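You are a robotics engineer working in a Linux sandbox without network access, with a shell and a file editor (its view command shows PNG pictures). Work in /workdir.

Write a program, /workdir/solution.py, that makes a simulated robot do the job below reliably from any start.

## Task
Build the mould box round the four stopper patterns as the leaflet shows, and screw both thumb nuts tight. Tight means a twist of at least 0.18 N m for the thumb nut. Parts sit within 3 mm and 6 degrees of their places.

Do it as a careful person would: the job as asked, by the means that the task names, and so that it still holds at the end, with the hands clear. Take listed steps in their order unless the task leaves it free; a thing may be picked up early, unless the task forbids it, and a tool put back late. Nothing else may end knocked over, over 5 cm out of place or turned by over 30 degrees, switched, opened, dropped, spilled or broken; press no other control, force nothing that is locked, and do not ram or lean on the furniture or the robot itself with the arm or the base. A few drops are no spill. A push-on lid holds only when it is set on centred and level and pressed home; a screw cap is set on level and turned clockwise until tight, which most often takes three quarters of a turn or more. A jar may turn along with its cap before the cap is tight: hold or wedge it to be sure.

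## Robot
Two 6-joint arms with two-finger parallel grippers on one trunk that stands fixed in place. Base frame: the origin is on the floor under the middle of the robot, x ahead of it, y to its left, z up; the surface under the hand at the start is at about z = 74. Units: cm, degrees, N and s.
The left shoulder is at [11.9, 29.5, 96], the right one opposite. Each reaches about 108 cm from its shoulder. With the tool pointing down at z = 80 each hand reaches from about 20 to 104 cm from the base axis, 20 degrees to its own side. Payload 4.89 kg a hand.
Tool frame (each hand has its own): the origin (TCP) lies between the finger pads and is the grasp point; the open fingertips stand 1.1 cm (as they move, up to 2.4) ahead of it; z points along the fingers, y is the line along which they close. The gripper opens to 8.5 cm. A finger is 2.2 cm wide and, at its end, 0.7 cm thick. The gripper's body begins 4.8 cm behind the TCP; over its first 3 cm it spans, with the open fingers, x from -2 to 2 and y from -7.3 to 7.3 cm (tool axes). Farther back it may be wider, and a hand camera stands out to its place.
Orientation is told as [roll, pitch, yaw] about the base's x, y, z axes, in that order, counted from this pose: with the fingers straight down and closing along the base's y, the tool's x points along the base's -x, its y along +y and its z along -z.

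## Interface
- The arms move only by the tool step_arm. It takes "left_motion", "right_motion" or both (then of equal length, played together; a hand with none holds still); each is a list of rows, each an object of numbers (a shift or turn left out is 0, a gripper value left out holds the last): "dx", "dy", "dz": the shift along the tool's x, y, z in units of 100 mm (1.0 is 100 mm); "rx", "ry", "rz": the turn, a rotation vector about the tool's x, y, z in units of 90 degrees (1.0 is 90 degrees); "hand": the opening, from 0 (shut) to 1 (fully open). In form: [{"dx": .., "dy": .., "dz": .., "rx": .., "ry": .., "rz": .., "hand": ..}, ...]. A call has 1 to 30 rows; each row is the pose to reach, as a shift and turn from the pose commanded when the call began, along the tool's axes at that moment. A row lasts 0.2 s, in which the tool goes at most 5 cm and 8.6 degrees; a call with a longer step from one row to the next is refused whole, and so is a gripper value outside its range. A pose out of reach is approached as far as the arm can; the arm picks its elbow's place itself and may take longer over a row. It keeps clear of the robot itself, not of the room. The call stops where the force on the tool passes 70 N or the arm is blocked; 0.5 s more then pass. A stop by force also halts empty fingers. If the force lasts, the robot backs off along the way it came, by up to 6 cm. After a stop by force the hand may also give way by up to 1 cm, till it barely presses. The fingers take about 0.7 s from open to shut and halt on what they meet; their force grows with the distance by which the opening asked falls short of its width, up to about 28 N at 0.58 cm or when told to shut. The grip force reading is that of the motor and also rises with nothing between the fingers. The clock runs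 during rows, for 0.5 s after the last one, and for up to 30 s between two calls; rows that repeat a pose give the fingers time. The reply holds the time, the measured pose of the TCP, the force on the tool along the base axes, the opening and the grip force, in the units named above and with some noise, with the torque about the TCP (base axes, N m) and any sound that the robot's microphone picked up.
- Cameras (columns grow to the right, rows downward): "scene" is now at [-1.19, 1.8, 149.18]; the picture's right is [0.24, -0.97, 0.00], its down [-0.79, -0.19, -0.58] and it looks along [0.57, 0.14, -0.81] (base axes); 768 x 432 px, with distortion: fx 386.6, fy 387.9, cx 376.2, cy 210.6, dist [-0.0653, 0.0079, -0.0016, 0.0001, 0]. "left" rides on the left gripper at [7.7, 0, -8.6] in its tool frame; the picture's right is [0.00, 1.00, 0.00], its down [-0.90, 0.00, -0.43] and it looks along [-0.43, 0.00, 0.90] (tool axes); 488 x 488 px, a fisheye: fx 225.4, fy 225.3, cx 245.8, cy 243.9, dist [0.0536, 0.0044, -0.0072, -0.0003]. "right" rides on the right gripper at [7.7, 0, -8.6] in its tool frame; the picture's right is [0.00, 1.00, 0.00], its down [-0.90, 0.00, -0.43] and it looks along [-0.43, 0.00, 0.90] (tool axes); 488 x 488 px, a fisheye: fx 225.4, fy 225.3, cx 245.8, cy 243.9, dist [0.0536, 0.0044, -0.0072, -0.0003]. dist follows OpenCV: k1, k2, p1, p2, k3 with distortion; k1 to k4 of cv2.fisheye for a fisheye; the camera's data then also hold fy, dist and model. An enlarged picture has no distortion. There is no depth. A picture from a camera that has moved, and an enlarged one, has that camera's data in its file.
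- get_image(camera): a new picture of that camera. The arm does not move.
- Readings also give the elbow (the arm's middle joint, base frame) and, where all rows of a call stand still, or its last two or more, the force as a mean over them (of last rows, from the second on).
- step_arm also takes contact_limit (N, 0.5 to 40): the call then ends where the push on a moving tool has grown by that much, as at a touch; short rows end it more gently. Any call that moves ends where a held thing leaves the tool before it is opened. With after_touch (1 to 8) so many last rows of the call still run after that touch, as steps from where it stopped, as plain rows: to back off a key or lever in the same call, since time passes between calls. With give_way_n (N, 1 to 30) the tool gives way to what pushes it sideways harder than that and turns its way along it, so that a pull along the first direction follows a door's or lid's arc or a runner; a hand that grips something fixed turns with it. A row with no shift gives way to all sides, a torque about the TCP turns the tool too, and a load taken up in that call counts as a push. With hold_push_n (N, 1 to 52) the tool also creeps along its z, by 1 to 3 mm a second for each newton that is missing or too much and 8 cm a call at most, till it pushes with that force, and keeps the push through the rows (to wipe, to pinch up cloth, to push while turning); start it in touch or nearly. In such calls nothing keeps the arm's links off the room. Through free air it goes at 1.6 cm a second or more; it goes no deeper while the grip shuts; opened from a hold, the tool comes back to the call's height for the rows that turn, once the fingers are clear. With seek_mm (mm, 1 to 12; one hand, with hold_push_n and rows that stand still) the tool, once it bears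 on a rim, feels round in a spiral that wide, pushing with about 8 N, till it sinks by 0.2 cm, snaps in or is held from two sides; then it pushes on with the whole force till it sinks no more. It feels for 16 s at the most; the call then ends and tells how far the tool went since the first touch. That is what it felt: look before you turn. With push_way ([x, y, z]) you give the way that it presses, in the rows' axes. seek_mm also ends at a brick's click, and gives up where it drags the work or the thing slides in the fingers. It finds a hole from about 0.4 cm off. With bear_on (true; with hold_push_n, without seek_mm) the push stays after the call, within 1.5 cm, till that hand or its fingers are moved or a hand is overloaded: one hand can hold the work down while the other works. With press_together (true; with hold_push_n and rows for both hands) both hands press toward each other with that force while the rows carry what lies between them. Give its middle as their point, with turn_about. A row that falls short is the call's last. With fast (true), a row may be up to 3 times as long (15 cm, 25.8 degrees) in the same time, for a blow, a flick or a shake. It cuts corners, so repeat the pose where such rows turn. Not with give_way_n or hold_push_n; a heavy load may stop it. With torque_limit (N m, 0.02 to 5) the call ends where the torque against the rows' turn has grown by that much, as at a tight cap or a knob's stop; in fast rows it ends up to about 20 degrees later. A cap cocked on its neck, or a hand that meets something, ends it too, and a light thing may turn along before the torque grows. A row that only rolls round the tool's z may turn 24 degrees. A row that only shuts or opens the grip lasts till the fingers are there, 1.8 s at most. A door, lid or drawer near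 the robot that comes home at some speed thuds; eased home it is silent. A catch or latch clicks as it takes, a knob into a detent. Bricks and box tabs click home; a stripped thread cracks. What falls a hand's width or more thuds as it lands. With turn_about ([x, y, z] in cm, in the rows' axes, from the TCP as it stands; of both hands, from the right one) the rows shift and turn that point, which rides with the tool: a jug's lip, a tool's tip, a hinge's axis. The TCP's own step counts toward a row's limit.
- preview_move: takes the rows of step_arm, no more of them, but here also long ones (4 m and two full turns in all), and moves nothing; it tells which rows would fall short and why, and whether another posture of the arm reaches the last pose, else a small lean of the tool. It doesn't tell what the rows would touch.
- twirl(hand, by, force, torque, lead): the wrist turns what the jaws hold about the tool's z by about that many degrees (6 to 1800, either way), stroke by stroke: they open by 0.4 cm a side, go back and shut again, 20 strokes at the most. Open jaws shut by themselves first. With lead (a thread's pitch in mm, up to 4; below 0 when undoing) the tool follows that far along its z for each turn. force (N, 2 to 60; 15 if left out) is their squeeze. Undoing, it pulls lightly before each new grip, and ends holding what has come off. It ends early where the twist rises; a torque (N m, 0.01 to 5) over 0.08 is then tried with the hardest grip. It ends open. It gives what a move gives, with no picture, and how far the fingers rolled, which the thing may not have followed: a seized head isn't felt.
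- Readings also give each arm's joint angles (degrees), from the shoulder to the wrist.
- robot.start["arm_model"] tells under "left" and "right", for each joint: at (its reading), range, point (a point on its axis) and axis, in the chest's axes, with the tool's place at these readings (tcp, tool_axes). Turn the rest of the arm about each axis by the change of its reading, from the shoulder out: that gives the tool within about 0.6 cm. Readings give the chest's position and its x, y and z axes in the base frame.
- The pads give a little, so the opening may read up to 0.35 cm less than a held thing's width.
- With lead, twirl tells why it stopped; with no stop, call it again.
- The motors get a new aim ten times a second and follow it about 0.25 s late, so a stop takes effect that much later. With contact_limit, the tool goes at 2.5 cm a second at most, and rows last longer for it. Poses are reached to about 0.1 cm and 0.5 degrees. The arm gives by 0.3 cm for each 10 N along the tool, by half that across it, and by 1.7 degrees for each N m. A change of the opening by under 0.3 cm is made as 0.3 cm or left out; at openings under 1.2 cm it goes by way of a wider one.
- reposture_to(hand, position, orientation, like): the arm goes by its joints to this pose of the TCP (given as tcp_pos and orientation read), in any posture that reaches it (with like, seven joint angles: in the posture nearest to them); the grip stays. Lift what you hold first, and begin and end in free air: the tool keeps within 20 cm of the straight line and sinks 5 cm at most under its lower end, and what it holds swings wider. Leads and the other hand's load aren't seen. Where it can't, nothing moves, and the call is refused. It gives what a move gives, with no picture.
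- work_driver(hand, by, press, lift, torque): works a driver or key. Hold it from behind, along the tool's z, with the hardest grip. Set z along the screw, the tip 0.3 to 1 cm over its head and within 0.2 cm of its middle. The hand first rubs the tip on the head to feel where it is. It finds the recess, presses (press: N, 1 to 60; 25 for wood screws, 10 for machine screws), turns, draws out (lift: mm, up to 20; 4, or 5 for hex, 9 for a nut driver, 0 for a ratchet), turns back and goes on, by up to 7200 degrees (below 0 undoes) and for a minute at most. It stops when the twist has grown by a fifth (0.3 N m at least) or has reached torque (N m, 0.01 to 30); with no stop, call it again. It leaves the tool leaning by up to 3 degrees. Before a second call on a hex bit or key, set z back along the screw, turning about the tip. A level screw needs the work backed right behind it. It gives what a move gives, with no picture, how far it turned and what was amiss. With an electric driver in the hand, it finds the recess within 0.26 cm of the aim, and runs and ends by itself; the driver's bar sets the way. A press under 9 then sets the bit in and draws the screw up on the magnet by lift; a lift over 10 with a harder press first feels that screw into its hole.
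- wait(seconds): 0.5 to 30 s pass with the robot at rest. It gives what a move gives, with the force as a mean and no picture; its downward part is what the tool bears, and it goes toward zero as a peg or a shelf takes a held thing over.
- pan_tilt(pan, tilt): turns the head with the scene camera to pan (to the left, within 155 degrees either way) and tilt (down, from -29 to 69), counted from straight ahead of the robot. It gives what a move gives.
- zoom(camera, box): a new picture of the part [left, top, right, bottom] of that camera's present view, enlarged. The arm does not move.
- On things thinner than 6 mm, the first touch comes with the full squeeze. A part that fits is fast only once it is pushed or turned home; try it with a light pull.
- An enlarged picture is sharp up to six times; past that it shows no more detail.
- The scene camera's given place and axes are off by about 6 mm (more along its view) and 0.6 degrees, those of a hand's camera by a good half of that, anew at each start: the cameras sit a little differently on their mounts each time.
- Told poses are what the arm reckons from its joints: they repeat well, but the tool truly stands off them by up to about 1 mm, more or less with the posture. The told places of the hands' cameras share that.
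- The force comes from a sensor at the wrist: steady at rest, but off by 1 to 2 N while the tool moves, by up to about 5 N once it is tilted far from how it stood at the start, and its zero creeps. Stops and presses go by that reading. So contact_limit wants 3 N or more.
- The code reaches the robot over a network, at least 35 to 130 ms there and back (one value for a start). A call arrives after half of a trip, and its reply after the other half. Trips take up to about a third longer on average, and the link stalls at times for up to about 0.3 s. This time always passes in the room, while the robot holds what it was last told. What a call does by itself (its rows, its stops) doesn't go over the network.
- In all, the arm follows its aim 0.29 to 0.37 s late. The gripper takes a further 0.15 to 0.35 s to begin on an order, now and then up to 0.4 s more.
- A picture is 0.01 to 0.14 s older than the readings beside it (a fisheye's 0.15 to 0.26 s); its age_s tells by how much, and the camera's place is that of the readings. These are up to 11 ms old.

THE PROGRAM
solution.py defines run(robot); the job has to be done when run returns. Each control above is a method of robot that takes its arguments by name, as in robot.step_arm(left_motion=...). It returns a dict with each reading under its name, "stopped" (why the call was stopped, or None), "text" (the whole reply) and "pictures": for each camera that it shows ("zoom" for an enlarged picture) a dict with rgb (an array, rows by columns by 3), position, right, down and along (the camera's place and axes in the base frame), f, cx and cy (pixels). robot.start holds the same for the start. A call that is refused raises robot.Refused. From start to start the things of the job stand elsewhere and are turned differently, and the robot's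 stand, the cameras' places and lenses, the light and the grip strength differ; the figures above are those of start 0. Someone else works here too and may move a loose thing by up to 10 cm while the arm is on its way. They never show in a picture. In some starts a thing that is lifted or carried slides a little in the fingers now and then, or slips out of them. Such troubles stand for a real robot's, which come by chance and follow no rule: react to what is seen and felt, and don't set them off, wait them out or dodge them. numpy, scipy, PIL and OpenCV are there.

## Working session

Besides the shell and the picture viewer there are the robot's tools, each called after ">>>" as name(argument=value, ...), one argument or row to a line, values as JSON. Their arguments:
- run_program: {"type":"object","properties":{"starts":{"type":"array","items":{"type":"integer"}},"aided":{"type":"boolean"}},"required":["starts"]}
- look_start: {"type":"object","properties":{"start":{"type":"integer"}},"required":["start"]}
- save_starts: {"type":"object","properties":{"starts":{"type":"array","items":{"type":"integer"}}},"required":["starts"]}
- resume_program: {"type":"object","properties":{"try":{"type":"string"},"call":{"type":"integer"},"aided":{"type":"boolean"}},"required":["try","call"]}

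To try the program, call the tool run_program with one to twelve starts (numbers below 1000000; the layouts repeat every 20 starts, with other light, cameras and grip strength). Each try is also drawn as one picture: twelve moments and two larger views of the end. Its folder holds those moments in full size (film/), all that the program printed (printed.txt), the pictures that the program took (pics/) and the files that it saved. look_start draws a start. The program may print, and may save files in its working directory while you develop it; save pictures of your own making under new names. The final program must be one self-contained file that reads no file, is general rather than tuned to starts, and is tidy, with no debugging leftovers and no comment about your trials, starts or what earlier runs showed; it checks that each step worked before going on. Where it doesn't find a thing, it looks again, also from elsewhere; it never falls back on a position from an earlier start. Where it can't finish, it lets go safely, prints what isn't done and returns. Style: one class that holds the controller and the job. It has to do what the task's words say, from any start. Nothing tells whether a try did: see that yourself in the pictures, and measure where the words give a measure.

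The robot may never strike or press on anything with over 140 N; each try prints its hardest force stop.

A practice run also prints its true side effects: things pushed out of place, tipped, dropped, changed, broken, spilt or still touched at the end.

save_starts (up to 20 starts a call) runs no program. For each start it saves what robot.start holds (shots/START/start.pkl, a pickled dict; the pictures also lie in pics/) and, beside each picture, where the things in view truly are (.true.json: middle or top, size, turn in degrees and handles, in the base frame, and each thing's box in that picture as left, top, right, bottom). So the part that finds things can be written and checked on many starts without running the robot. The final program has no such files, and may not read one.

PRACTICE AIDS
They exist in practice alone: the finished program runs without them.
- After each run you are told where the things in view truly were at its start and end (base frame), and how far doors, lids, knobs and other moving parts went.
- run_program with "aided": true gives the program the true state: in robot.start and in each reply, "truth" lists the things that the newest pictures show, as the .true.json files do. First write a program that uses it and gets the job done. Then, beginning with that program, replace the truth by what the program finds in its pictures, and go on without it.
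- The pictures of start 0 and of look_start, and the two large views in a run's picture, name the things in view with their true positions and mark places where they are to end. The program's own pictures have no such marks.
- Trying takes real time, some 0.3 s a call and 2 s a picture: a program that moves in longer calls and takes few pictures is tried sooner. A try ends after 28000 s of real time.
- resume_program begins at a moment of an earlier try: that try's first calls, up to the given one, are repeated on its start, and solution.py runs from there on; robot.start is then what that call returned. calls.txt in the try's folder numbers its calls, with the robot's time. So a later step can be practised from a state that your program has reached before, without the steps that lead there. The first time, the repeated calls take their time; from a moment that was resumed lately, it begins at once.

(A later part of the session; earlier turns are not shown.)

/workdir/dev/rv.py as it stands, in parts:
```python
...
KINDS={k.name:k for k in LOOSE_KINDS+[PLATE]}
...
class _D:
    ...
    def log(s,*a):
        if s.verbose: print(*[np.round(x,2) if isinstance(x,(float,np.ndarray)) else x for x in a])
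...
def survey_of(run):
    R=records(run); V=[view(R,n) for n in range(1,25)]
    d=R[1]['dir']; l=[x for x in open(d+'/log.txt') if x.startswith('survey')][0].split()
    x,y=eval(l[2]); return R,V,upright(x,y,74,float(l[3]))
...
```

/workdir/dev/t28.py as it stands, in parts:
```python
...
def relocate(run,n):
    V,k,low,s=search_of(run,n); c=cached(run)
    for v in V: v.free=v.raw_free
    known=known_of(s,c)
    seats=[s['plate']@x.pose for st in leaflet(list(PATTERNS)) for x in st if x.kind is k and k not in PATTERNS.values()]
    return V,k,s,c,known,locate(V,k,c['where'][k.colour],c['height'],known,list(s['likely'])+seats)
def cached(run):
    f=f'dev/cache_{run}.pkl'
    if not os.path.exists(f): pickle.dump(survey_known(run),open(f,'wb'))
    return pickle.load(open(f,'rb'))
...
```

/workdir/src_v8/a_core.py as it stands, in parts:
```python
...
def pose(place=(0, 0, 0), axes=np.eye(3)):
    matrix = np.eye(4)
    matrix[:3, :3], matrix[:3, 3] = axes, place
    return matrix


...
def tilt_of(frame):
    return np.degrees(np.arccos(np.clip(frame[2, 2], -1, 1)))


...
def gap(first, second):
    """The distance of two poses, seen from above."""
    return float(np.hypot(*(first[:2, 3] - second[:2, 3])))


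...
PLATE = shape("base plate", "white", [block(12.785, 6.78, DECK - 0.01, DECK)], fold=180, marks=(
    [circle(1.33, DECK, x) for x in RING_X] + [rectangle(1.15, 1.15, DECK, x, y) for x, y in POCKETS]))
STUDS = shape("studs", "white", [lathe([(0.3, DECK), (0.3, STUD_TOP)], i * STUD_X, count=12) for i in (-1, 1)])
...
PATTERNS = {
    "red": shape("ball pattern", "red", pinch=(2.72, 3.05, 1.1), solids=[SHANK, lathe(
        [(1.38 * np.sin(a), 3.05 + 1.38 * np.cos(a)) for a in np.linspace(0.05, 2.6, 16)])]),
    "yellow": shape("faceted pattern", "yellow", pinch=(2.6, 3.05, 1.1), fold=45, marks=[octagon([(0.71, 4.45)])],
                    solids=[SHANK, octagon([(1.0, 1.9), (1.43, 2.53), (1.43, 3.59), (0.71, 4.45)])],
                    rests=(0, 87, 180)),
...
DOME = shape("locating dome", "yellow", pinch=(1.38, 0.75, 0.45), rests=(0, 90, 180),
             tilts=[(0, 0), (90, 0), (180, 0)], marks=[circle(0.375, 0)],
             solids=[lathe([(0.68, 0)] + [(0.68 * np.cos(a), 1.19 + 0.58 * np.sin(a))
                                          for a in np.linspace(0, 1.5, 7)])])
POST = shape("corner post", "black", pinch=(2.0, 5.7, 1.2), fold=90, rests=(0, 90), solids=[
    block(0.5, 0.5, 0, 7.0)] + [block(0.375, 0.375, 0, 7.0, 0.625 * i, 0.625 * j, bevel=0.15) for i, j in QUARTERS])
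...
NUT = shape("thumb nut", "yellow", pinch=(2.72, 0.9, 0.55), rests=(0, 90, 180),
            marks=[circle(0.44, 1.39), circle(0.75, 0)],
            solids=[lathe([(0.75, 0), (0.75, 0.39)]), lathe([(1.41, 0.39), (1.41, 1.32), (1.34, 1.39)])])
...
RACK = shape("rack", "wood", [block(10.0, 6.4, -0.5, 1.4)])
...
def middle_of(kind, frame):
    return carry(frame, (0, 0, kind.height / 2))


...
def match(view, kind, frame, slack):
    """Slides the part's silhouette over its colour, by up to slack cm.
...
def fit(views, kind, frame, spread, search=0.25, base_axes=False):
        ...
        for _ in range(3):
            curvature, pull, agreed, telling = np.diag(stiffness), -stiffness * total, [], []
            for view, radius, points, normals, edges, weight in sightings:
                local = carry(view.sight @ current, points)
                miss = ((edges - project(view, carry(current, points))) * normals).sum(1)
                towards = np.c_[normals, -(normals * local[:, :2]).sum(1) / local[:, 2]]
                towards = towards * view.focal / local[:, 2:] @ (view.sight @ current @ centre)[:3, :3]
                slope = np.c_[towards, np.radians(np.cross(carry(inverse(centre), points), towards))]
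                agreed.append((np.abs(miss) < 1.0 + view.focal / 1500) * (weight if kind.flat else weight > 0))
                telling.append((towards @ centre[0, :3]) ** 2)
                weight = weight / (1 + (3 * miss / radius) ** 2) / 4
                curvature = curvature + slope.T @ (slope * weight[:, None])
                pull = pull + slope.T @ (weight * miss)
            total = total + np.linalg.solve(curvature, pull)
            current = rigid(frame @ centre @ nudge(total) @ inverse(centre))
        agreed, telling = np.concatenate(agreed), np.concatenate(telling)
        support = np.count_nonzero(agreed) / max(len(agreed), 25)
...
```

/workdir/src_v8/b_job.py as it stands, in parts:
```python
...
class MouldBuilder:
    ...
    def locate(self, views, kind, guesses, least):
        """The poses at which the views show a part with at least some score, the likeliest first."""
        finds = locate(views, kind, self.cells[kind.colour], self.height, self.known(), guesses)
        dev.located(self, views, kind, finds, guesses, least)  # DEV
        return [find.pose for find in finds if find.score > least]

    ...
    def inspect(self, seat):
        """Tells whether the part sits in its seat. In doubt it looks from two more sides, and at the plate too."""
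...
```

```bash
cd /workdir && cat > dev/t59.py <<'EOF'
"""locate with the old and the new count of agreeing edges"""
from t28 import *
import re,inspect
old=a_core.fit
src=inspect.getsource(old).replace("weight > 0))","weight > 0.5))")
assert "weight > 0.5" in src
exec(src,a_core.__dict__); new=a_core.fit
jobs=[]
for p in sorted(glob.glob('runs/02[2-9]_*/log.txt')):
    run=p.split('/')[1]
    for l in open(p):
        m=re.match(r'located (.*?) \[([\d, ]+)\] (\[.*?\]) tilt ([\d.]+) .* scores ([\d.]+)',l)
        if m and not KINDS[m[1]].flat: jobs.append((run,m))
for run,m in jobs[int(sys.argv[1])::2]:
    n=eval(m[2])[-1]; out=[]
    for f in (old,new):
        a_core.fit=f
        try: V,k,s,c,known,F=relocate(run,n)
        except Exception as e: out.append('ERR %r'%e); continue
        out.append('%s t%.0f %s'%(middle_of(k,F[0].pose),tilt_of(F[0].pose),np.array([x.score for x in F[:3]])) if F else 'None')
    print(run,m[1],len(eval(m[2])),'was',m[3],m[4],m[5],'|',' | '.join(out),flush=True)
EOF
(timeout 560 python dev/t59.py 0 > /tmp/t59_0.txt 2>&1 &) ; timeout 560 python dev/t59.py 1 > /tmp/t59_1.txt 2>&1; sleep 5; cat /tmp/t59_0.txt /tmp/t59_1.txt | cut -c1-230
```

```text
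022_start3014 drum pattern 4 was [54.23,-22.02,75.96] 0.00 1.02 | [ 54.23 -22.01  75.96] t0 [0.97 0.56 0.02] | [ 54.23 -22.01  75.96] t0 [0.97 0.53 0.  ]
022_start3017 corner post 4 was [98.72,48.9,77.5] 0.00 1.05 | [98.72 48.9  77.5 ] t0 [1.05 0.49 0.46] | [98.72 48.9  77.5 ] t0 [1.05 0.48 0.43]
022_start3019 pointed pattern 4 was [48.,-6.61,76.51] 0.00 1.05 | [48.   -6.62 76.51] t0 [1.05 0.13 0.05] | [48.   -6.62 76.51] t0 [1.05 0.05 0.05]
022_start3022 locating dome 4 was [56.63,-33.42,74.89] 0.00 1.05 | [ 56.63 -33.42  74.89] t0 [1.04 0.11 0.05] | [ 56.63 -33.42  74.89] t0 [1.04 0.05 0.05]
022_start3022 locating dome 4 was [61.28,-14.58,74.71] 87.21 0.98 | [ 61.27 -14.56  74.72] t87 [0.94 0.17 0.14] | [ 61.27 -14.56  74.72] t87 [0.94 0.17 0.14]
022_start3022 corner post 4 was [50.89,5.98,76.82] 90.00 1.04 | [50.89  5.98 76.82] t90 [1.04 0.36 0.36] | [50.89  5.98 76.82] t90 [1.04 0.34 0.29]
022_start3023 corner post 4 was [44.05,24.09,77.51] 0.00 1.03 | [44.05 24.09 77.51] t0 [1.03 0.56 0.47] | [44.05 24.09 77.51] t0 [1.03 0.55 0.43]
028_start5007 pointed pattern 4 was [80.47,-16.47,75.3] 84.32 0.99 | [ 80.48 -16.47  75.3 ] t84 [0.96 0.54 0.52] | [ 80.48 -16.47  75.3 ] t84 [0.96 0.5  0.47]
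028_start5075 locating dome 4 was [60.57,-1.12,74.89] 0.00 1.05 | [60.58 -1.12 74.89] t0 [1.04 0.34 0.25] | [60.58 -1.12 74.89] t0 [1.04 0.18 0.15]
028_start5085 locating dome 4 was [96.95,-33.14,74.68] 90.67 0.97 | [ 96.9  -33.16  74.69] t89 [0.9  0.1  0.05] | [ 96.9  -33.16  74.69] t89 [0.9  0.08 0.05]
028_start5085 locating dome 4 was [96.64,-36.69,74.68] 90.83 0.95 | [ 96.62 -36.68  74.69] t92 [0.92 0.05 0.05] | [ 96.62 -36.68  74.69] t92 [0.92 0.05 0.05]
028_start5085 corner post 4 was [55.57,25.6,77.5] 0.00 1.03 | [55.57 25.6  77.5 ] t0 [1.03 0.46 0.45] | [55.57 25.6  77.5 ] t0 [1.03 0.42 0.37]
028_start5099 ball pattern 4 was [38.56,20.42,76.21] 0.00 1.04 | [38.56 20.42 76.21] t0 [1.01 0.45 0.45] | [38.56 20.42 76.21] t0 [1.01 0.42 0.42]
029_start3016 ball pattern 4 was [67.15,-9.93,76.22] 0.00 1.05 | [67.15 -9.92 76.21] t0 [1.04 0.56 0.28] | [67.15 -9.92 76.21] t0 [1.04 0.56 0.03]
029_start5037 locating dome 4 was [65.72,-8.95,74.89] 0.00 1.01 | [65.73 -8.95 74.89] t0 [1.   0.28 0.11] | [65.73 -8.95 74.89] t0 [1.   0.26 0.08]
029_start5093 thumb nut 4 was [64.67,-9.56,75.41] 89.63 0.81 | [64.43 -9.63 75.43] t84 [0.8  0.47 0.06] | [64.43 -9.63 75.43] t84 [0.8  0.45 0.05]
029_start6002 locating dome 4 was [44.02,-30.12,74.69] 91.06 0.89 | [ 44.01 -30.12  74.69] t92 [0.84 0.34 0.3 ] | [ 44.01 -30.12  74.69] t92 [0.84 0.22 0.2 ]
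029_start6008 drum pattern 4 was [48.62,-21.83,75.97] 0.00 1.02 | [ 48.63 -21.83  75.97] t0 [1.01 0.35 0.07] | [ 48.63 -21.83  75.97] t0 [1.01 0.33 0.  ]
029_start6008 thumb nut 4 was [61.3,-23.48,75.1] 40.13 0.95 | [ 61.3  -23.49  75.12] t40 [0.94 0.48 0.37] | [ 61.3  -23.49  75.12] t40 [0.94 0.48 0.37]
022_start3014 drum pattern 4 was [54.2,-21.99,76.04] 0.00 1.03 | [ 54.2  -21.99  76.01] t0 [1.02] | [ 54.2  -21.99  76.01] t0 [1.02]
022_start3017 corner post 4 was [98.75,48.9,77.48] 0.00 0.99 | [98.76 48.9  77.48] t0 [0.98 0.5  0.28] | [98.76 48.9  77.48] t0 [0.98 0.44 0.26]
022_start3019 pointed pattern 4 was [48.,-6.61,76.54] 0.00 1.02 | [48.   -6.61 76.52] t0 [1.02] | [48.   -6.61 76.52] t0 [1.02]
022_start3022 locating dome 4 was [56.65,-33.43,74.92] 0.00 1.05 | [ 56.65 -33.43  74.92] t0 [1.01 0.05 0.05] | [ 56.65 -33.43  74.92] t0 [1.01 0.05 0.05]
022_start3022 locating dome 4 was [61.25,-14.58,74.7] 88.95 0.90 | [ 61.25 -14.59  74.7 ] t90 [0.91 0.05 0.  ] | [ 61.25 -14.59  74.7 ] t90 [0.91 0.05 0.  ]
022_start3022 corner post 4 was [50.86,6.,76.83] 90.00 1.01 | [50.86  6.   76.83] t90 [1.02 0.36 0.31] | [50.86  6.   76.83] t90 [1.02 0.3  0.25]
022_start3023 corner post 4 was [44.05,24.1,77.51] 0.00 1.04 | [44.05 24.1  77.51] t0 [1.03 0.47 0.  ] | [44.05 24.1  77.51] t0 [1.02 0.26 0.  ]
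028_start5007 pointed pattern 4 was [80.49,-16.47,75.24] 82.17 0.91 | [ 80.49 -16.47  75.23] t83 [0.88 0.56] | [ 80.49 -16.47  75.23] t83 [0.88 0.43]
028_start5075 locating dome 4 was [60.62,-1.11,74.89] 0.00 0.95 | [60.63 -1.11 74.89] t0 [0.91 0.05 0.05] | [60.63 -1.11 74.89] t0 [0.9  0.05 0.05]
028_start5085 locating dome 4 was [96.96,-33.14,74.7] 89.67 0.98 | [ 96.96 -33.14  74.7 ] t90 [0.93 0.  ] | [ 96.96 -33.14  74.7 ] t90 [0.93 0.  ]
028_start5085 locating dome 4 was [96.69,-36.73,74.7] 91.25 0.99 | [ 96.69 -36.73  74.7 ] t92 [0.97 0.  ] | [ 96.69 -36.73  74.7 ] t92 [0.97 0.  ]
028_start5085 corner post 4 was [55.56,25.59,77.47] 0.00 0.99 | [55.56 25.59 77.47] t0 [0.99 0.  ] | [55.56 25.59 77.47] t0 [0.98 0.  ]
028_start5099 ball pattern 4 was [38.55,20.4,76.26] 0.00 1.03 | [38.55 20.4  76.25] t0 [1.] | [38.55 20.4  76.25] t0 [1.]
029_start3016 ball pattern 4 was [67.14,-9.91,76.25] 0.00 1.05 | [67.14 -9.91 76.24] t0 [1.04] | [67.14 -9.91 76.24] t0 [1.04]
029_start5037 locating dome 4 was [65.73,-8.95,74.88] 0.00 1.05 | [65.72 -8.95 74.89] t0 [1.03 0.05 0.  ] | [65.72 -8.95 74.89] t0 [1.03 0.05 0.  ]
029_start5093 thumb nut 4 was [64.65,-9.62,75.41] 88.63 0.83 | [64.65 -9.62 75.41] t89 [0.84 0.05] | [64.65 -9.62 75.41] t89 [0.84 0.05]
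029_start6002 locating dome 4 was [44.09,-30.11,74.69] 90.70 0.97 | [ 44.09 -30.11  74.7 ] t93 [0.96 0.05 0.  ] | [ 44.09 -30.11  74.7 ] t93 [0.96 0.05 0.  ]
029_start6008 drum pattern 4 was [48.62,-21.84,76.04] 0.00 1.04 | [ 48.61 -21.84  76.04] t0 [1.01] | [ 48.61 -21.84  76.04] t0 [1.01]
029_start6008 thumb nut 4 was [61.3,-23.47,75.08] 38.36 0.96 | [ 61.3  -23.47  75.08] t38 [0.97 0.05 0.05] | [ 61.3  -23.47  75.08] t38 [0.95 0.05 0.05]
029_start6009 locating dome 4 was [60.56,6.7,74.69] 89.30 0.98 | [60.56  6.7  74.69] t90 [0.97 0.   0.  ] | [60.56  6.7  74.69] t90 [0.97 0.   0.  ]
```

```bash
cd /workdir && grep -H "^located" runs/0[12]*_*/log.txt | awk -F'[][]' '{n=split($2,a,","); if(n>4) print}' | sed -E 's/\[([0-9]+), [0-9, ]*, ([0-9]+)\]/[\1..\2]/' | cut -c1-170 | head -30
```

```text
runs/012_start0/log.txt:located long wall [162..185] [36.23,80.02,75.62] tilt 69.59 yaw -1.96
runs/012_start0/log.txt:located long wall [195..218] [36.23,80.01,75.66] tilt 69.95 yaw -1.64
runs/012_start0/log.txt:located long wall [223..246] [35.71,80.07,75.56] tilt 70.03 yaw 0.82
runs/012_start15/log.txt:located short wall [166..189] [22.22,-52.06,76.98] tilt 22.74 yaw -87.84
runs/012_start15/log.txt:located short wall [259..282] [22.23,-52.08,76.93] tilt 21.67 yaw -88.17
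runs/012_start17/log.txt:located short wall [179..202] [43.49,80.67,76.13] tilt 62.70 yaw 179.57
runs/012_start2/log.txt:located locating dome [136..159] [101.56,54.64,76.41] tilt 90.71 yaw -177.31
runs/012_start9/log.txt:located long wall [164..187] none
runs/012_start9/log.txt:located long wall [188..211] none
runs/012_start9/log.txt:located long wall [212..235] none
runs/013_start1/log.txt:located locating dome [139..162] [101.73,59.25,76.26] tilt 90.42 yaw -1.26
runs/013_start1/log.txt:located corner post [226..249] [67.14,0.21,77.5] tilt 0.07 yaw 80.81
runs/013_start1/log.txt:located long wall [291..314] none
runs/013_start1/log.txt:located long wall [331..354] none
runs/013_start1/log.txt:located long wall [355..378] none
runs/013_start1/log.txt:located long wall [379..402] none
runs/013_start1/log.txt:located clamp bar [410..433] none
runs/013_start1/log.txt:located clamp bar [434..457] none
runs/013_start1/log.txt:located clamp bar [458..481] none
runs/013_start1/log.txt:located clamp bar [482..505] none
runs/013_start1/log.txt:located thumb nut [540..563] [57.83,-11.36,74.71] tilt 0.06 yaw -9.74
runs/013_start11/log.txt:located corner post [149..172] none
runs/013_start11/log.txt:located long wall [205..228] none
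runs/013_start11/log.txt:located long wall [255..278] [77.08,9.84,76.49] tilt 87.75 yaw 83.20
runs/013_start11/log.txt:located short wall [313..336] none
runs/013_start11/log.txt:located short wall [367..390] none
runs/013_start11/log.txt:located long wall [421..444] none
runs/013_start11/log.txt:located long wall [445..468] none
runs/013_start11/log.txt:located long wall [469..492] none
runs/013_start11/log.txt:located long wall [493..516] none
```

```bash
cd /workdir && cat > dev/t60.py <<'EOF'
"""far-view locate (survey views, one part left out) with the old and the new count of agreeing edges"""
from t28 import *
import re,inspect
old=a_core.fit
exec(inspect.getsource(old).replace("weight > 0))","weight > 0.5))"),a_core.__dict__); new=a_core.fit
for run in sys.argv[1:]:
    a_core.fit=old
    R,V,plate=survey_of(run); c=cached(run)
    A=RACK.corners; B=c['rack'][0]; R_,e_=Rotation.align_vectors(B-B.mean(0),A-A.mean(0))
    fixed=[(PLATE,plate),(STUDS,plate),(RACK,pose(B.mean(0)-R_.apply(A.mean(0)),R_.as_matrix()))]
    for kind in (DOME,NUT,POST,PATTERNS['green']):
        i=[n for n,T in c['parts']].index(kind.name); T=c['parts'][i][1]
        known=[(KINDS[n],P) for j,(n,P) in enumerate(c['parts']) if j!=i]+fixed; out=[]
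        for f in (old,new):
            a_core.fit=f
            F=locate(V,kind,c['where'][kind.colour],c['height'],known,[])
            out.append(' '.join('%.2f%s'%(x.score,'*'*(gap(x.pose,T)<1.5)) for x in F[:3]))
        print(run,kind.name,' | '.join(out),flush=True)
EOF
(timeout 560 python dev/t60.py 028_start5006 028_start5007 028_start5075 029_start3016 > /tmp/t60_0.txt 2>&1 &) ; timeout 560 python dev/t60.py 028_start5085 028_start5099 029_start5037 029_start5093 > /tmp/t60_1.txt 2>&1; sleep 15; cat /tmp/t60_0.txt /tmp/t60_1.txt | cut -c1-230
```

```text
028_start5006 locating dome 0.88* 0.39 | 0.88* 0.39
028_start5006 thumb nut 0.82* 0.66 0.23 | 0.82* 0.64 0.23
028_start5006 corner post 1.03* 0.52 | 1.03* 0.42
028_start5006 pointed pattern 0.83* 0.61 | 0.83* 0.61
028_start5007 locating dome 1.01* 0.43 | 1.01* 0.43
028_start5007 thumb nut 0.86* 0.05 | 0.86* 0.05
028_start5007 corner post 1.02* 0.51* 0.50 | 1.02* 0.44* 0.32
028_start5007 pointed pattern 0.88* 0.72 | 0.88* 0.69
028_start5075 locating dome 0.85* 0.47 0.43 | 0.85* 0.47 0.42
028_start5075 thumb nut 0.97* 0.25 | 0.97* 0.25
028_start5075 corner post 1.03* 0.72 0.52 | 1.03* 0.62 0.52
028_start5075 pointed pattern 0.92* 0.57 | 0.92* 0.57
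029_start3016 locating dome 1.05* 0.66 0.43 | 1.05* 0.61 0.42
029_start3016 thumb nut 0.90* 0.63 0.58 | 0.90* 0.63 0.50
029_start3016 corner post 0.98* 0.57 0.53 | 0.98* 0.55 0.39
029_start3016 pointed pattern 1.01* 0.73 0.47 | 1.01* 0.70 0.44
028_start5085 locating dome 0.97* 0.67 0.39 | 0.97* 0.62 0.39
028_start5085 thumb nut 0.88* 0.63 0.56 | 0.88* 0.63 0.51
028_start5085 corner post 1.04* 0.62 0.54 | 1.04* 0.57 0.54
028_start5085 pointed pattern 1.00* 0.60 | 1.00* 0.59
028_start5099 locating dome 0.99* 0.42 0.40 | 0.99* 0.43 0.38
028_start5099 thumb nut 0.91* 0.63 0.46 | 0.91* 0.63 0.37
028_start5099 corner post 0.95* 0.69 0.60 | 0.95* 0.65 0.59
028_start5099 pointed pattern 0.97* 0.64 | 0.97* 0.63
029_start5037 locating dome 0.95* 0.48 0.10 | 0.95* 0.48 0.10
029_start5037 thumb nut 0.92* 0.23 | 0.92* 0.23
029_start5037 corner post 0.99* 0.71 0.50 | 0.99* 0.64 0.50
029_start5037 pointed pattern 0.93* 0.68 | 0.93* 0.67
029_start5093 locating dome 0.87* 0.49 0.46 | 0.87* 0.49 0.46
029_start5093 thumb nut 0.81* 0.55 | 0.81* 0.55 0.39
029_start5093 corner post 0.80* 0.55 0.45 | 0.80* 0.52 0.46
029_start5093 pointed pattern 0.92* 0.70 | 0.92* 0.70
```

```bash
cd /workdir && sed -i 's/(weight if kind.flat else weight > 0))/(weight if kind.flat else weight > 0.5))/' src/a_core.py && grep -n "weight > 0.5" src/a_core.py && ./build.sh final && python dev/lint.py; awk 'length>120' solution.py; grep -n "dev\.\|DEV" solution.py; cp -r src src_v9; cp solution.py final_v9.py; tail -22 solution.py
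```

```text
803:                agreed.append((np.abs(miss) < 1.0 + view.focal / 1500) * (weight if kind.flat else weight > 0.5))
once: ['__init__'] [] []
classes ['MouldBuilder'] lines 2115
            print("Not done:", ", ".join([f"{count} x {name}" for name, count in missing.items()]
                                         + ["tightening the thumb nuts"] * (not self.tight)))
        else:
            print("The mould box is built and both thumb nuts are tight.")

    def run(self):
        try:
            try:
                self.survey()
            except LookupError:
                self.survey()
            for seats in self.steps:
                self.fill(seats)
                if seats[0].kind is NUT:
                    self.tighten(seats)
        except (RuntimeError, LookupError, self.robot.Refused) as trouble:
            print(f"Stopped: {trouble}")
        self.finish()


def run(robot):
    MouldBuilder(robot).run()
```

>>> run_program(
  starts=[8000,8001,8002,8003,8004,8005,8006,8007,8008,8009],
)

```text
start 8000: the program ran to its end; ended at 1545 s after 683 calls; force stops 0; side effects: none; picture: runs/030_start8000/film.png
truly, at the start (base frame, cm): mould box base middle [51.1, 14.5, 78.8], turned -59.0 degrees; ball stopper pattern middle [77.2, -24.7, 76.2], turned 127.0 degrees; faceted stopper pattern middle [35.1, -18.2, 76.2], turned -7.0 degrees; pointed stopper pattern middle [35.0, 1.4, 76.5], turned 45.0 degrees; drum stopper pattern middle [64.5, 33.5, 76.0], turned -28.0 degrees; locating dome middle [59.2, -16.6, 74.9], turned -88.0 degrees; locating dome middle [66.5, 4.7, 74.9], turned 164.0 degrees; locating dome middle [65.7, -5.9, 74.9], turned 92.0 degrees; locating dome middle [63.6, -19.4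, 74.9], turned -20.0 degrees; corner post middle [69.5, 58.6, 77.5], turned 11.0 degrees; corner post middle [93.3, 48.5, 77.5], turned 37.0 degrees; corner post middle [67.9, -1.9, 77.5], turned -134.0 degrees; corner post middle [64.8, 46.2, 77.5], turned 126.0 degrees; long wall middle [50.2, 46.4, 77.5], turned -90.0 degrees; long wall middle [54.6, 46.4, 77.5], turned -90.0 degrees; short wall middle [59.0, 51.2, 77.5], turned -90.0 degrees
truly, at the end (base frame, cm): 
The mould box is built and both thumb nuts are tight.

start 8001: the program ran to its end; ended at 1446 s after 623 calls; force stops 0; side effects: none; picture: runs/030_start8001/film.png
truly, at the start (base frame, cm): mould box base middle [72.5, 7.9, 78.8], turned -99.0 degrees; ball stopper pattern middle [63.8, -17.0, 76.2], turned -6.0 degrees; faceted stopper pattern middle [76.6, -14.2, 76.2], turned -30.0 degrees; pointed stopper pattern middle [93.9, -19.4, 76.5], turned -101.0 degrees; drum stopper pattern middle [67.3, -9.7, 76.0], turned 86.0 degrees; locating dome middle [87.7, -11.7, 74.9], turned 137.0 degrees; locating dome middle [69.8, -30.7, 74.9], turned -149.0 degrees; locating dome middle [55.3, -0.1, 74.9], turned -90.0 degrees; locating dome middle [68.5, -22.3, 74.9], turned -168.0 degrees; corner post middle [89.9, 28.0, 77.5], turned -91.0 degrees; corner post middle [86.6, 23.0, 77.5], turned -56.0 degrees; corner post middle [57.3, 16.3, 77.5], turned 52.0 degrees; corner post middle [86.8, 40.9, 77.5], turned 166.0 degrees; long wall middle [64.7, 33.6, 77.5], turned -65.0 degrees; long wall middle [68.7, 35.5, 77.5], turned -65.0 degrees; short wall middle [70.7, 41.7, 77.5], turned -65.0 degrees
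truly, at the end (base frame, cm): mould box base middle [72.4, 8.0, 78.8], turned -98.0 degrees; ball stopper pattern middle [73.2, 13.0, 78.0], turned -74.0 degrees; faceted stopper pattern middle [72.7, 9.6, 78.0], turned 82.0 degrees; pointed stopper pattern middle [72.2, 6.2, 78.3], turned -20.0 degrees; drum stopper pattern middle [71.7, 2.9, 77.8], turned 137.0 degrees; locating dome middle [74.6, 4.3, 76.7], turned 172.0 degrees; locating dome middle [70.2, 11.7, 76.7], turned -69.0 degrees; locating dome middle [69.2, 5.0, 76.7], turned -177.0 degrees; corner post middle [77.9, 15.8, 78.3], turned -98.0 degrees; corner post middle [75.3, -1.0, 78.3], turned -99.0 degrees; corner post middle [67.0, 0.2, 78.3], turned 82.0 degrees; corner post middle [69.6, 17.0, 78.3], turned 172.0 degrees; long wall middle [76.6, 7.3, 78.8], turned -99.0 degrees; long wall middle [68.3, 8.5, 78.8], turned -99.0 degrees; short wall middle [73.8, 16.4, 78.8], turned -9.0 degrees; short wall middle [71.3, -0.5, 78.8], turned -9.0 degrees
The mould box is built and both thumb nuts are tight.

start 8002: the program ran to its end; ended at 1653 s after 723 calls; force stops 0; side effects: none; picture: runs/030_start8002/film.png
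truly, at the start (base frame, cm): mould box base middle [58.6, 4.9, 78.8], turned -9.0 degrees; ball stopper pattern middle [86.6, -19.1, 76.2], turned -20.0 degrees; faceted stopper pattern middle [79.3, -14.8, 76.2], turned -47.0 degrees; pointed stopper pattern middle [63.6, -22.6, 76.5], turned 24.0 degrees; drum stopper pattern middle [70.6, -32.2, 76.0], turned -136.0 degrees; locating dome middle [95.6, -29.9, 74.9], turned 9.0 degrees; locating dome middle [59.7, -28.4, 74.9], turned 24.0 degrees; locating dome middle [53.5, -31.3, 74.9], turned 95.0 degrees; corner post middle [92.2, 29.7, 77.5], turned -67.0 degrees; corner post middle [97.6, 28.0, 77.5], turned 109.0 degrees; corner post middle [77.7, -4.0, 77.5], turned -116.0 degrees; corner post middle [77.1, 10.4, 77.5], turned -62.0 degrees; long wall middle [56.0, 33.9, 77.5], turned -102.0 degrees; long wall middle [60.3, 33.0, 77.5], turned -102.0 degrees; short wall middle [65.6, 36.8, 77.5], turned -102.0 degrees; short wall middle [63.7, 27.4, 77.5], turned -102.0 degrees
truly, at the end (base frame, cm): mould box base middle [58.6, 4.8, 78.8], turned -9.0 degrees; ball stopper pattern middle [53.6, 5.7, 78.0], turned -59.0 degrees; faceted stopper pattern middle [56.9, 5.1, 78.0], turned -53.0 degrees; pointed stopper pattern middle [60.3, 4.5, 78.3], turned 15.0 degrees; drum stopper pattern middle [63.6, 4.0, 77.8], turned 94.0 degrees; locating dome middle [55.7, 8.0, 76.7], turned 130.0 degrees; locating dome middle [62.4, 6.9, 76.7], turned 119.0 degrees; locating dome middle [54.9, 2.7, 76.7], turned 105.0 degrees; locating dome middle [61.6, 1.6, 76.7], turned 176.0 degrees; corner post middle [67.7, 7.6, 78.3], turned -100.0 degrees; corner post middle [50.9, 10.3, 78.3], turned -99.0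 degrees; corner post middle [49.6, 2.0, 78.3], turned 171.0 degrees; corner post middle [66.3, -0.7, 78.3], turned -100.0 degrees; long wall middle [59.4, 8.9, 78.8], turned 171.0 degrees; long wall middle [58.0, 0.7, 78.8], turned 171.0 degrees; short wall middle [67.0, 3.3, 78.8], turned 80.0 degrees
The mould box is built and both thumb nuts are tight.

start 8003: the program ran to its end; ended at 1532 s after 663 calls; force stops 0; side effects: none; picture: runs/030_start8003/film.png
truly, at the start (base frame, cm): mould box base middle [59.6, 10.8, 78.8], turned -90.0 degrees; ball stopper pattern middle [57.9, -31.1, 76.2], turned -151.0 degrees; faceted stopper pattern middle [52.3, -8.0, 76.2], turned -11.0 degrees; pointed stopper pattern middle [37.2, 3.6, 76.5], turned 1.0 degrees; drum stopper pattern middle [45.8, -13.2, 76.0], turned 24.0 degrees; locating dome middle [46.6, 9.6, 74.9], turned -125.0 degrees; locating dome middle [40.5, -13.0, 74.9], turned 2.0 degrees; locating dome middle [40.3, 10.7, 74.9], turned -16.0 degrees; locating dome middle [57.4, -6.2, 74.9], turned -109.0 degrees; corner post middle [43.4, 31.8, 77.5], turned -89.0 degrees; corner post middle [72.9, 24.6, 77.5], turned -25.0 degrees; corner post middle [39.2, 19.6, 77.5], turned -39.0 degrees; corner post middle [84.8, 46.9, 77.5], turned -104.0 degrees; long wall middle [55.1, 41.3, 77.5], turned -86.0 degrees; long wall middle [59.5, 41.6, 77.5], turned -86.0 degrees; short wall middle [63.6, 46.7, 77.5], turned -86.0 degrees
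truly, at the end (base frame, cm): mould box base middle [59.5, 10.8, 78.8], turned -90.0 degrees; ball stopper pattern middle [59.6, 15.9, 78.0], turned -75.0 degrees; faceted stopper pattern middle [59.5, 12.5, 78.0], turned -90.0 degrees; pointed stopper pattern middle [59.6, 9.1, 78.3], turned -58.0 degrees; drum stopper pattern middle [59.6, 5.6, 77.8], turned 99.0 degrees; locating dome middle [56.8, 7.4, 76.7], turned -94.0 degrees; locating dome middle [62.2, 7.4, 76.7], turned -27.0 degrees; locating dome middle [56.8, 14.2, 76.7], turned 15.0 degrees; locating dome middle [62.2, 14.2, 76.7], turned -22.0 degrees; corner post middle [63.8, 2.3, 78.3], turned -90.0 degrees; corner post middle [63.7, 19.3, 78.3], turned -90.0 degrees; corner post middle [55.4, 2.3, 78.3], turned 0.0 degrees; corner post middle [55.3, 19.3, 78.3], turned -90.0 degrees; long wall middle [63.8, 10.7, 78.8], turned 90.0 degrees; long wall middle [55.4, 10.8, 78.8], turned 90.0 degrees; short wall middle [59.6, 2.3, 78.8], turned 180.0 degrees
The mould box is built and both thumb nuts are tight.

start 8004: the program ran to its end; ended at 1384 s after 599 calls; force stops 0; side effects: none; picture: runs/030_start8004/film.png
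truly, at the start (base frame, cm): mould box base middle [67.0, 14.5, 78.8], turned -90.0 degrees; ball stopper pattern middle [63.4, -26.0, 76.2], turned 3.0 degrees; faceted stopper pattern middle [50.9, 17.7, 76.2], turned -168.0 degrees; pointed stopper pattern middle [59.7, -1.6, 76.5], turned -158.0 degrees; drum stopper pattern middle [80.5, -9.0, 76.0], turned 69.0 degrees; locating dome middle [81.4, -1.2, 74.9], turned 103.0 degrees; locating dome middle [68.2, -16.9, 74.9], turned 20.0 degrees; locating dome middle [74.8, -1.8, 74.9], turned 72.0 degrees; locating dome middle [87.5, -17.5, 74.9], turned -84.0 degrees; corner post middle [95.9, 45.8, 77.5], turned -136.0 degrees; corner post middle [51.4, 33.3, 77.5], turned 70.0 degrees; corner post middle [76.4, 5.8, 77.5], turned -178.0 degrees; corner post middle [86.7, 41.8, 77.5], turned 158.0 degrees; long wall middle [68.0, 40.4, 77.5], turned -78.0 degrees; long wall middle [72.3, 41.3, 77.5], turned -78.0 degrees; short wall middle [75.6, 46.9, 77.5], turned -78.0 degrees
truly, at the end (base frame, cm): mould box base middle [66.9, 14.5, 78.8], turned -90.0 degrees; ball stopper pattern middle [66.9, 19.6, 78.0], turned 78.0 degrees; faceted stopper pattern middle [66.9, 16.3, 78.0], turned 180.0 degrees; pointed stopper pattern middle [67.0, 12.8, 78.3], turned -142.0 degrees; drum stopper pattern middle [66.9, 9.4, 77.8], turned 128.0 degrees; locating dome middle [64.2, 11.1, 76.7], turned 5.0 degrees; locating dome middle [64.2, 18.0, 76.7], turned 147.0 degrees; locating dome middle [69.6, 11.1, 76.7], turned -84.0 degrees; corner post middle [71.2, 23.0, 78.3], turned -180.0 degrees; corner post middle [62.8, 6.0, 78.3], turned 91.0 degrees; corner post middle [62.7, 23.0, 78.3], turned -179.0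 degrees; corner post middle [71.2, 6.0, 78.3], turned 89.0 degrees; long wall middle [71.2, 14.5, 78.8], turned -90.0 degrees; long wall middle [62.8, 14.5, 78.8], turned -90.0 degrees; short wall middle [67.0, 23.0, 78.8], turned 180.0 degrees; short wall middle [67.0, 6.1, 78.8], turned 0.0 degrees
The mould box is built and both thumb nuts are tight.

start 8005: the program ran to its end; ended at 1504 s after 665 calls; force stops 0; side effects: none; picture: runs/030_start8005/film.png
truly, at the start (base frame, cm): mould box base middle [60.5, 3.6, 78.8], turned 154.0 degrees; ball stopper pattern middle [85.2, -26.9, 76.2], turned -108.0 degrees; faceted stopper pattern middle [65.4, -23.7, 76.2], turned 83.0 degrees; pointed stopper pattern middle [57.0, -33.4, 76.5], turned 106.0 degrees; drum stopper pattern middle [65.9, -17.3, 76.0], turned -128.0 degrees; locating dome middle [71.1, -14.3, 74.9], turned -162.0 degrees; locating dome middle [98.4, -32.4, 74.9], turned -142.0 degrees; locating dome middle [82.0, -14.5, 74.9], turned 86.0 degrees; locating dome middle [72.1, -33.7, 74.9], turned 105.0 degrees; corner post middle [82.3, 14.9, 77.5], turned -164.0 degrees; corner post middle [57.0, 19.4, 77.5], turned 36.0 degrees; corner post middle [81.8, 41.2, 77.5], turned -19.0 degrees; corner post middle [78.9, -2.8, 77.5], turned 101.0 degrees; long wall middle [68.8, 27.0, 77.5], turned -90.0 degrees; long wall middle [73.2, 27.0, 77.5], turned -90.0 degrees; short wall middle [77.6, 31.8, 77.5], turned -90.0 degrees
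truly, at the end (base frame, cm): mould box base middle [60.4, 3.5, 78.8], turned 154.0 degrees; ball stopper pattern middle [64.9, 1.3, 78.0], turned 136.0 degrees; faceted stopper pattern middle [61.9, 2.8, 78.0], turned 18.0 degrees; pointed stopper pattern middle [58.9, 4.3, 78.3], turned 80.0 degrees; drum stopper pattern middle [55.8, 5.7, 77.8], turned 178.0 degrees; locating dome middle [56.1, 2.6, 76.7], turned -113.0 degrees; locating dome middle [58.6, 7.4, 76.7], turned -117.0 degrees; locating dome middle [64.7, 4.5, 76.7], turned 135.0 degrees; locating dome middle [62.2, -0.4, 76.7], turned 168.0 degrees; corner post middle [69.9, 3.5, 78.3], turned -116.0 degrees; corner post middle [66.2, -4.0, 78.3], turned 64.0 degrees; corner post middle [54.6, 11.1, 78.3], turned -116.0 degrees; corner post middle [50.9, 3.5, 78.3], turned 155.0 degrees; long wall middle [62.3, 7.3, 78.8], turned -26.0 degrees; long wall middle [58.6, -0.3, 78.8], turned -26.0 degrees; short wall middle [52.7, 7.4, 78.8], turned -116.0 degrees
The mould box is built and both thumb nuts are tight.

start 8006: the program ran to its end; ended at 1430 s after 605 calls; force stops 0; side effects: none; picture: runs/030_start8006/film.png
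truly, at the start (base frame, cm): mould box base middle [55.0, 17.5, 78.8], turned -156.0 degrees; ball stopper pattern middle [52.0, 1.1, 76.2], turned 147.0 degrees; faceted stopper pattern middle [49.6, -24.5, 76.2], turned -103.0 degrees; pointed stopper pattern middle [65.9, 1.9, 76.5], turned 22.0 degrees; drum stopper pattern middle [59.7, -18.6, 76.0], turned 64.0 degrees; locating dome middle [57.3, -14.3, 74.9], turned -118.0 degrees; locating dome middle [56.3, -26.2, 74.9], turned 165.0 degrees; locating dome middle [82.9, -16.0, 74.9], turned 150.0 degrees; locating dome middle [84.1, -12.2, 74.9], turned -138.0 degrees; corner post middle [50.2, 40.1, 77.5], turned -76.0 degrees; corner post middle [78.4, 41.8, 77.5], turned -174.0 degrees; corner post middle [85.8, 47.6, 77.5], turned -12.0 degrees; corner post middle [35.5, 22.6, 77.5], turned -45.0 degrees; long wall middle [57.8, 43.4, 77.5], turned -93.0 degrees; long wall middle [62.2, 43.2, 77.5], turned -93.0 degrees; short wall middle [66.8, 47.8, 77.5], turned -93.0 degrees
truly, at the end (base frame, cm): mould box base middle [55.0, 17.6, 78.8], turned -156.0 degrees; ball stopper pattern middle [59.6, 19.6, 78.0], turned -158.0 degrees; faceted stopper pattern middle [56.5, 18.2, 78.0], turned -66.0 degrees; pointed stopper pattern middle [53.4, 16.8, 78.3], turned 77.0 degrees; drum stopper pattern middle [50.3, 15.4, 77.8], turned 133.0 degrees; locating dome middle [57.0, 21.5, 76.7], turned -139.0 degrees; locating dome middle [50.8, 18.7, 76.7], turned -80.0 degrees; locating dome middle [59.2, 16.4, 76.7], turned -111.0 degrees; locating dome middle [52.9, 13.7, 76.7], turned 67.0 degrees; corner post middle [61.0, 24.9, 78.3], turned -67.0 degrees; corner post middle [45.5, 18.0,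 78.3], turned -156.0 degrees; corner post middle [49.0, 10.3, 78.3], turned -156.0 degrees; corner post middle [64.4, 17.2, 78.3], turned 25.0 degrees; long wall middle [53.3, 21.4, 78.8], turned -156.0 degrees; long wall middle [56.7, 13.7, 78.8], turned -156.0 degrees; short wall middle [47.3, 14.1, 78.8], turned 114.0 degrees
The mould box is built and both thumb nuts are tight.

start 8007: the program ran to its end; ended at 1371 s after 589 calls; force stops 0; side effects: none; picture: runs/030_start8007/film.png
truly, at the start (base frame, cm): mould box base middle [52.3, 5.5, 78.8], turned 89.0 degrees; ball stopper pattern middle [66.0, -39.6, 76.2], turned -157.0 degrees; faceted stopper pattern middle [58.5, -19.2, 76.2], turned -129.0 degrees; pointed stopper pattern middle [79.2, -17.3, 76.5], turned -59.0 degrees; drum stopper pattern middle [61.3, -31.4, 76.0], turned 156.0 degrees; locating dome middle [80.4, -29.3, 74.9], turned 141.0 degrees; locating dome middle [43.3, -31.2, 74.9], turned -139.0 degrees; locating dome middle [42.2, -0.5, 74.9], turned -54.0 degrees; locating dome middle [77.5, -10.6, 74.9], turned 103.0 degrees; corner post middle [44.7, 28.9, 77.5], turned -87.0 degrees; corner post middle [63.0, 14.7, 77.5], turned 6.0 degrees; corner post middle [63.2, 49.8, 77.5], turned 71.0 degrees; corner post middle [89.9, 30.2, 77.5], turned 26.0 degrees; long wall middle [58.1, 31.7, 77.5], turned -88.0 degrees; long wall middle [62.5, 31.8, 77.5], turned -88.0 degrees; short wall middle [66.7, 36.7, 77.5], turned -88.0 degrees
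truly, at the end (base frame, cm): mould box base middle [52.2, 5.5, 78.8], turned 89.0 degrees; ball stopper pattern middle [52.1, 0.3, 78.0], turned -68.0 degrees; faceted stopper pattern middle [52.2, 3.7, 78.0], turned -46.0 degrees; pointed stopper pattern middle [52.3, 7.1, 78.3], turned 15.0 degrees; drum stopper pattern middle [52.3, 10.5, 77.8], turned -115.0 degrees; locating dome middle [54.9, 2.0, 76.7], turned 140.0 degrees; locating dome middle [55.0, 8.8, 76.7], turned -141.0 degrees; locating dome middle [49.6, 8.9, 76.7], turned -56.0 degrees; locating dome middle [49.4, 2.1, 76.7], turned 87.0 degrees; corner post middle [48.2, 14.1, 78.3], turned -91.0 degrees; corner post middle [47.9, -2.9, 78.3], turned -1.0 degrees; corner post middle [56.3, -3.1, 78.3], turned 89.0 degrees; corner post middle [56.6, 13.9, 78.3], turned 89.0 degrees; long wall middle [56.5, 5.4, 78.8], turned 89.0 degrees; long wall middle [48.0, 5.6, 78.8], turned 89.0 degrees; short wall middle [52.1, -3.0, 78.8], turned 179.0 degrees
The mould box is built and both thumb nuts are tight.

start 8008: the program ran to its end; ended at 1301 s after 583 calls; force stops 0; side effects: none; picture: runs/030_start8008/film.png
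truly, at the start (base frame, cm): mould box base middle [54.1, -5.3, 78.8], turned -157.0 degrees; ball stopper pattern middle [80.4, -36.6, 76.2], turned 166.0 degrees; faceted stopper pattern middle [53.5, -44.7, 76.2], turned 13.0 degrees; pointed stopper pattern middle [44.3, -32.6, 76.5], turned -47.0 degrees; drum stopper pattern middle [48.9, -27.0, 76.0], turned 152.0 degrees; locating dome middle [81.8, -29.4, 74.9], turned -55.0 degrees; locating dome middle [53.2, -28.8, 74.9], turned -169.0 degrees; locating dome middle [59.5, -27.8, 74.9], turned 2.0 degrees; locating dome middle [71.5, -6.5, 74.9], turned 88.0 degrees; corner post middle [73.4, 44.4, 77.5], turned -53.0 degrees; corner post middle [69.3, 26.0, 77.5], turned 155.0 degrees; corner post middle [74.3, 37.6, 77.5], turned 121.0 degrees; corner post middle [69.6, 17.3, 77.5], turned 170.0 degrees; long wall middle [49.9, 24.0, 77.5], turned -68.0 degrees; long wall middle [54.0, 25.7, 77.5], turned -68.0 degrees; short wall middle [56.2, 31.8, 77.5], turned -68.0 degrees
truly, at the end (base frame, cm): mould box base middle [54.0, -5.3, 78.8], turned -157.0 degrees; ball stopper pattern middle [58.7, -3.3, 78.0], turned -157.0 degrees; faceted stopper pattern middle [55.6, -4.7, 78.0], turned 68.0 degrees; pointed stopper pattern middle [52.5, -6.0, 78.3], turned -24.0 degrees; drum stopper pattern middle [49.3, -7.3, 77.8], turned 175.0 degrees; locating dome middle [49.9, -4.2, 76.7], turned 43.0 degrees; locating dome middle [56.1, -1.5, 76.7], turned -56.0 degrees; locating dome middle [58.2, -6.4, 76.7], turned -125.0 degrees; locating dome middle [52.0, -9.1, 76.7], turned 21.0 degrees; corner post middle [47.8, -12.5, 78.3], turned -66.0 degrees; corner post middle [60.2, 1.9, 78.3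], turned 112.0 degrees; corner post middle [63.5, -5.8, 78.3], turned 23.0 degrees; corner post middle [44.6, -4.7, 78.3], turned 113.0 degrees; long wall middle [55.6, -9.1, 78.8], turned 23.0 degrees; long wall middle [52.4, -1.4, 78.8], turned 23.0 degrees; short wall middle [61.9, -1.9, 78.8], turned -66.0 degrees
The mould box is built and both thumb nuts are tight.

start 8009: the program ran to its end; ended at 1517 s after 644 calls; force stops 0; side effects: none; picture: runs/030_start8009/film.png
truly, at the start (base frame, cm): mould box base middle [56.0, 17.3, 78.8], turned 4.0 degrees; ball stopper pattern middle [58.4, -12.0, 76.2], turned 108.0 degrees; faceted stopper pattern middle [81.6, 15.4, 76.2], turned -3.0 degrees; pointed stopper pattern middle [70.6, 5.9, 76.5], turned -32.0 degrees; drum stopper pattern middle [58.1, -0.7, 76.0], turned -24.0 degrees; locating dome middle [75.5, -30.0, 74.9], turned -23.0 degrees; locating dome middle [54.3, -17.9, 74.9], turned -126.0 degrees; locating dome middle [76.4, 7.9, 74.9], turned 150.0 degrees; locating dome middle [75.8, -19.5, 74.9], turned -55.0 degrees; corner post middle [107.3, 43.8, 77.5], turned 159.0 degrees; corner post middle [100.3, 38.8, 77.5], turned 132.0 degrees; corner post middle [87.6, 44.3, 77.5], turned -119.0 degrees; corner post middle [72.4, 51.0, 77.5], turned -147.0 degrees; long wall middle [67.6, 37.1, 77.5], turned -91.0 degrees; long wall middle [72.0, 37.0, 77.5], turned -91.0 degrees; short wall middle [76.5, 41.7, 77.5], turned -91.0 degrees
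truly, at the end (base frame, cm): mould box base middle [56.0, 17.4, 78.8], turned 4.0 degrees; ball stopper pattern middle [50.8, 17.1, 78.0], turned 145.0 degrees; faceted stopper pattern middle [54.2, 17.3, 78.0], turned 49.0 degrees; pointed stopper pattern middle [57.6, 17.5, 78.3], turned -14.0 degrees; drum stopper pattern middle [61.0, 17.7, 77.8], turned 9.0 degrees; locating dome middle [52.7, 14.5, 76.7], turned 71.0 degrees; locating dome middle [52.4, 19.9, 76.7], turned -168.0 degrees; locating dome middle [59.2, 20.3, 76.7], turned 75.0 degrees; locating dome middle [59.5, 14.9, 76.7], turned 38.0 degrees; corner post middle [64.7, 13.8, 78.3], turned -176.0 degrees; corner post middle [47.7, 12.7, 78.3], turned -177.0 degrees; corner post middle [64.2, 22.1, 78.3], turned -88.0 degrees; corner post middle [47.2, 21.1, 78.3], turned -86.0 degrees; long wall middle [56.3, 13.2, 78.8], turned -176.0 degrees; long wall middle [55.8, 21.6, 78.8], turned -176.0 degrees; short wall middle [47.5, 16.8, 78.8], turned 94.0 degrees
The mould box is built and both thumb nuts are tight.
```

View /workdir/runs/030_start8000/film.png

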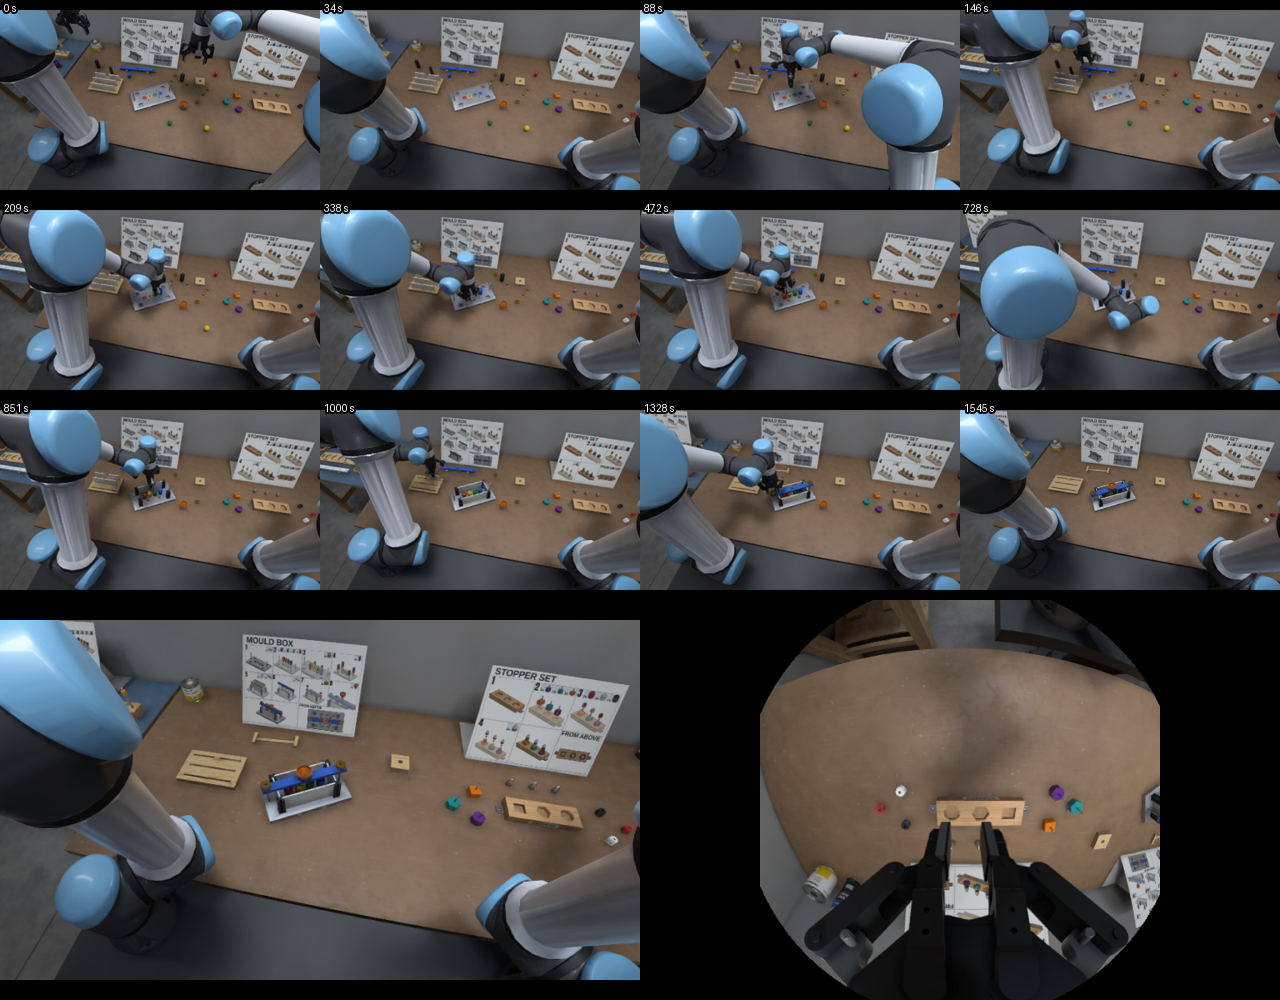

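```bash
cd /workdir && ls runs/030_start8000 runs/030_start8000/film; ls runs/030_start8000/pics | tail -5; tail -32 runs/030_start8000/calls.txt | cut -c1-220; cat runs/030_start8000/printed.txt
```

```text
runs/030_start8000:
calls.txt
film
film.png
pics
printed.txt
solution.py

runs/030_start8000/film:
00_0s.png
01_34s.png
02_88s.png
03_146s.png
04_209s.png
05_338s.png
06_472s.png
07_728s.png
08_851s.png
09_1000s.png
10_1328s.png
11_1545s.png
733_zoom.png
734_zoom.json
734_zoom.png
742_zoom.json
742_zoom.png
652 1480.8 s twirl
653 1482.7 s step_arm
654 1485.6 s step_arm
655 1485.7 s zoom
656 1487.2 s step_arm
657 1489.7 s step_arm
658 1502.3 s twirl
659 1504.2 s step_arm
660 1507.6 s step_arm
661 1507.7 s zoom
662 1511.3 s step_arm
663 1511.4 s zoom
664 1514.2 s step_arm
665 1516.2 s step_arm
666 1516.3 s zoom
667 1518.3 s step_arm
668 1521.4 s step_arm
669 1521.5 s zoom
670 1521.6 s zoom
671 1522.5 s step_arm
672 1524.8 s step_arm
673 1524.8 s zoom
674 1525.0 s zoom
675 1526.3 s step_arm
676 1529.4 s step_arm
677 1532.5 s step_arm
678 1534.4 s step_arm
679 1536.8 s step_arm
680 1538.7 s step_arm
681 1540.5 s step_arm
682 1540.6 s zoom
683 1544.8 s step_arm
The mould box is built and both thumb nuts are tight.
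```

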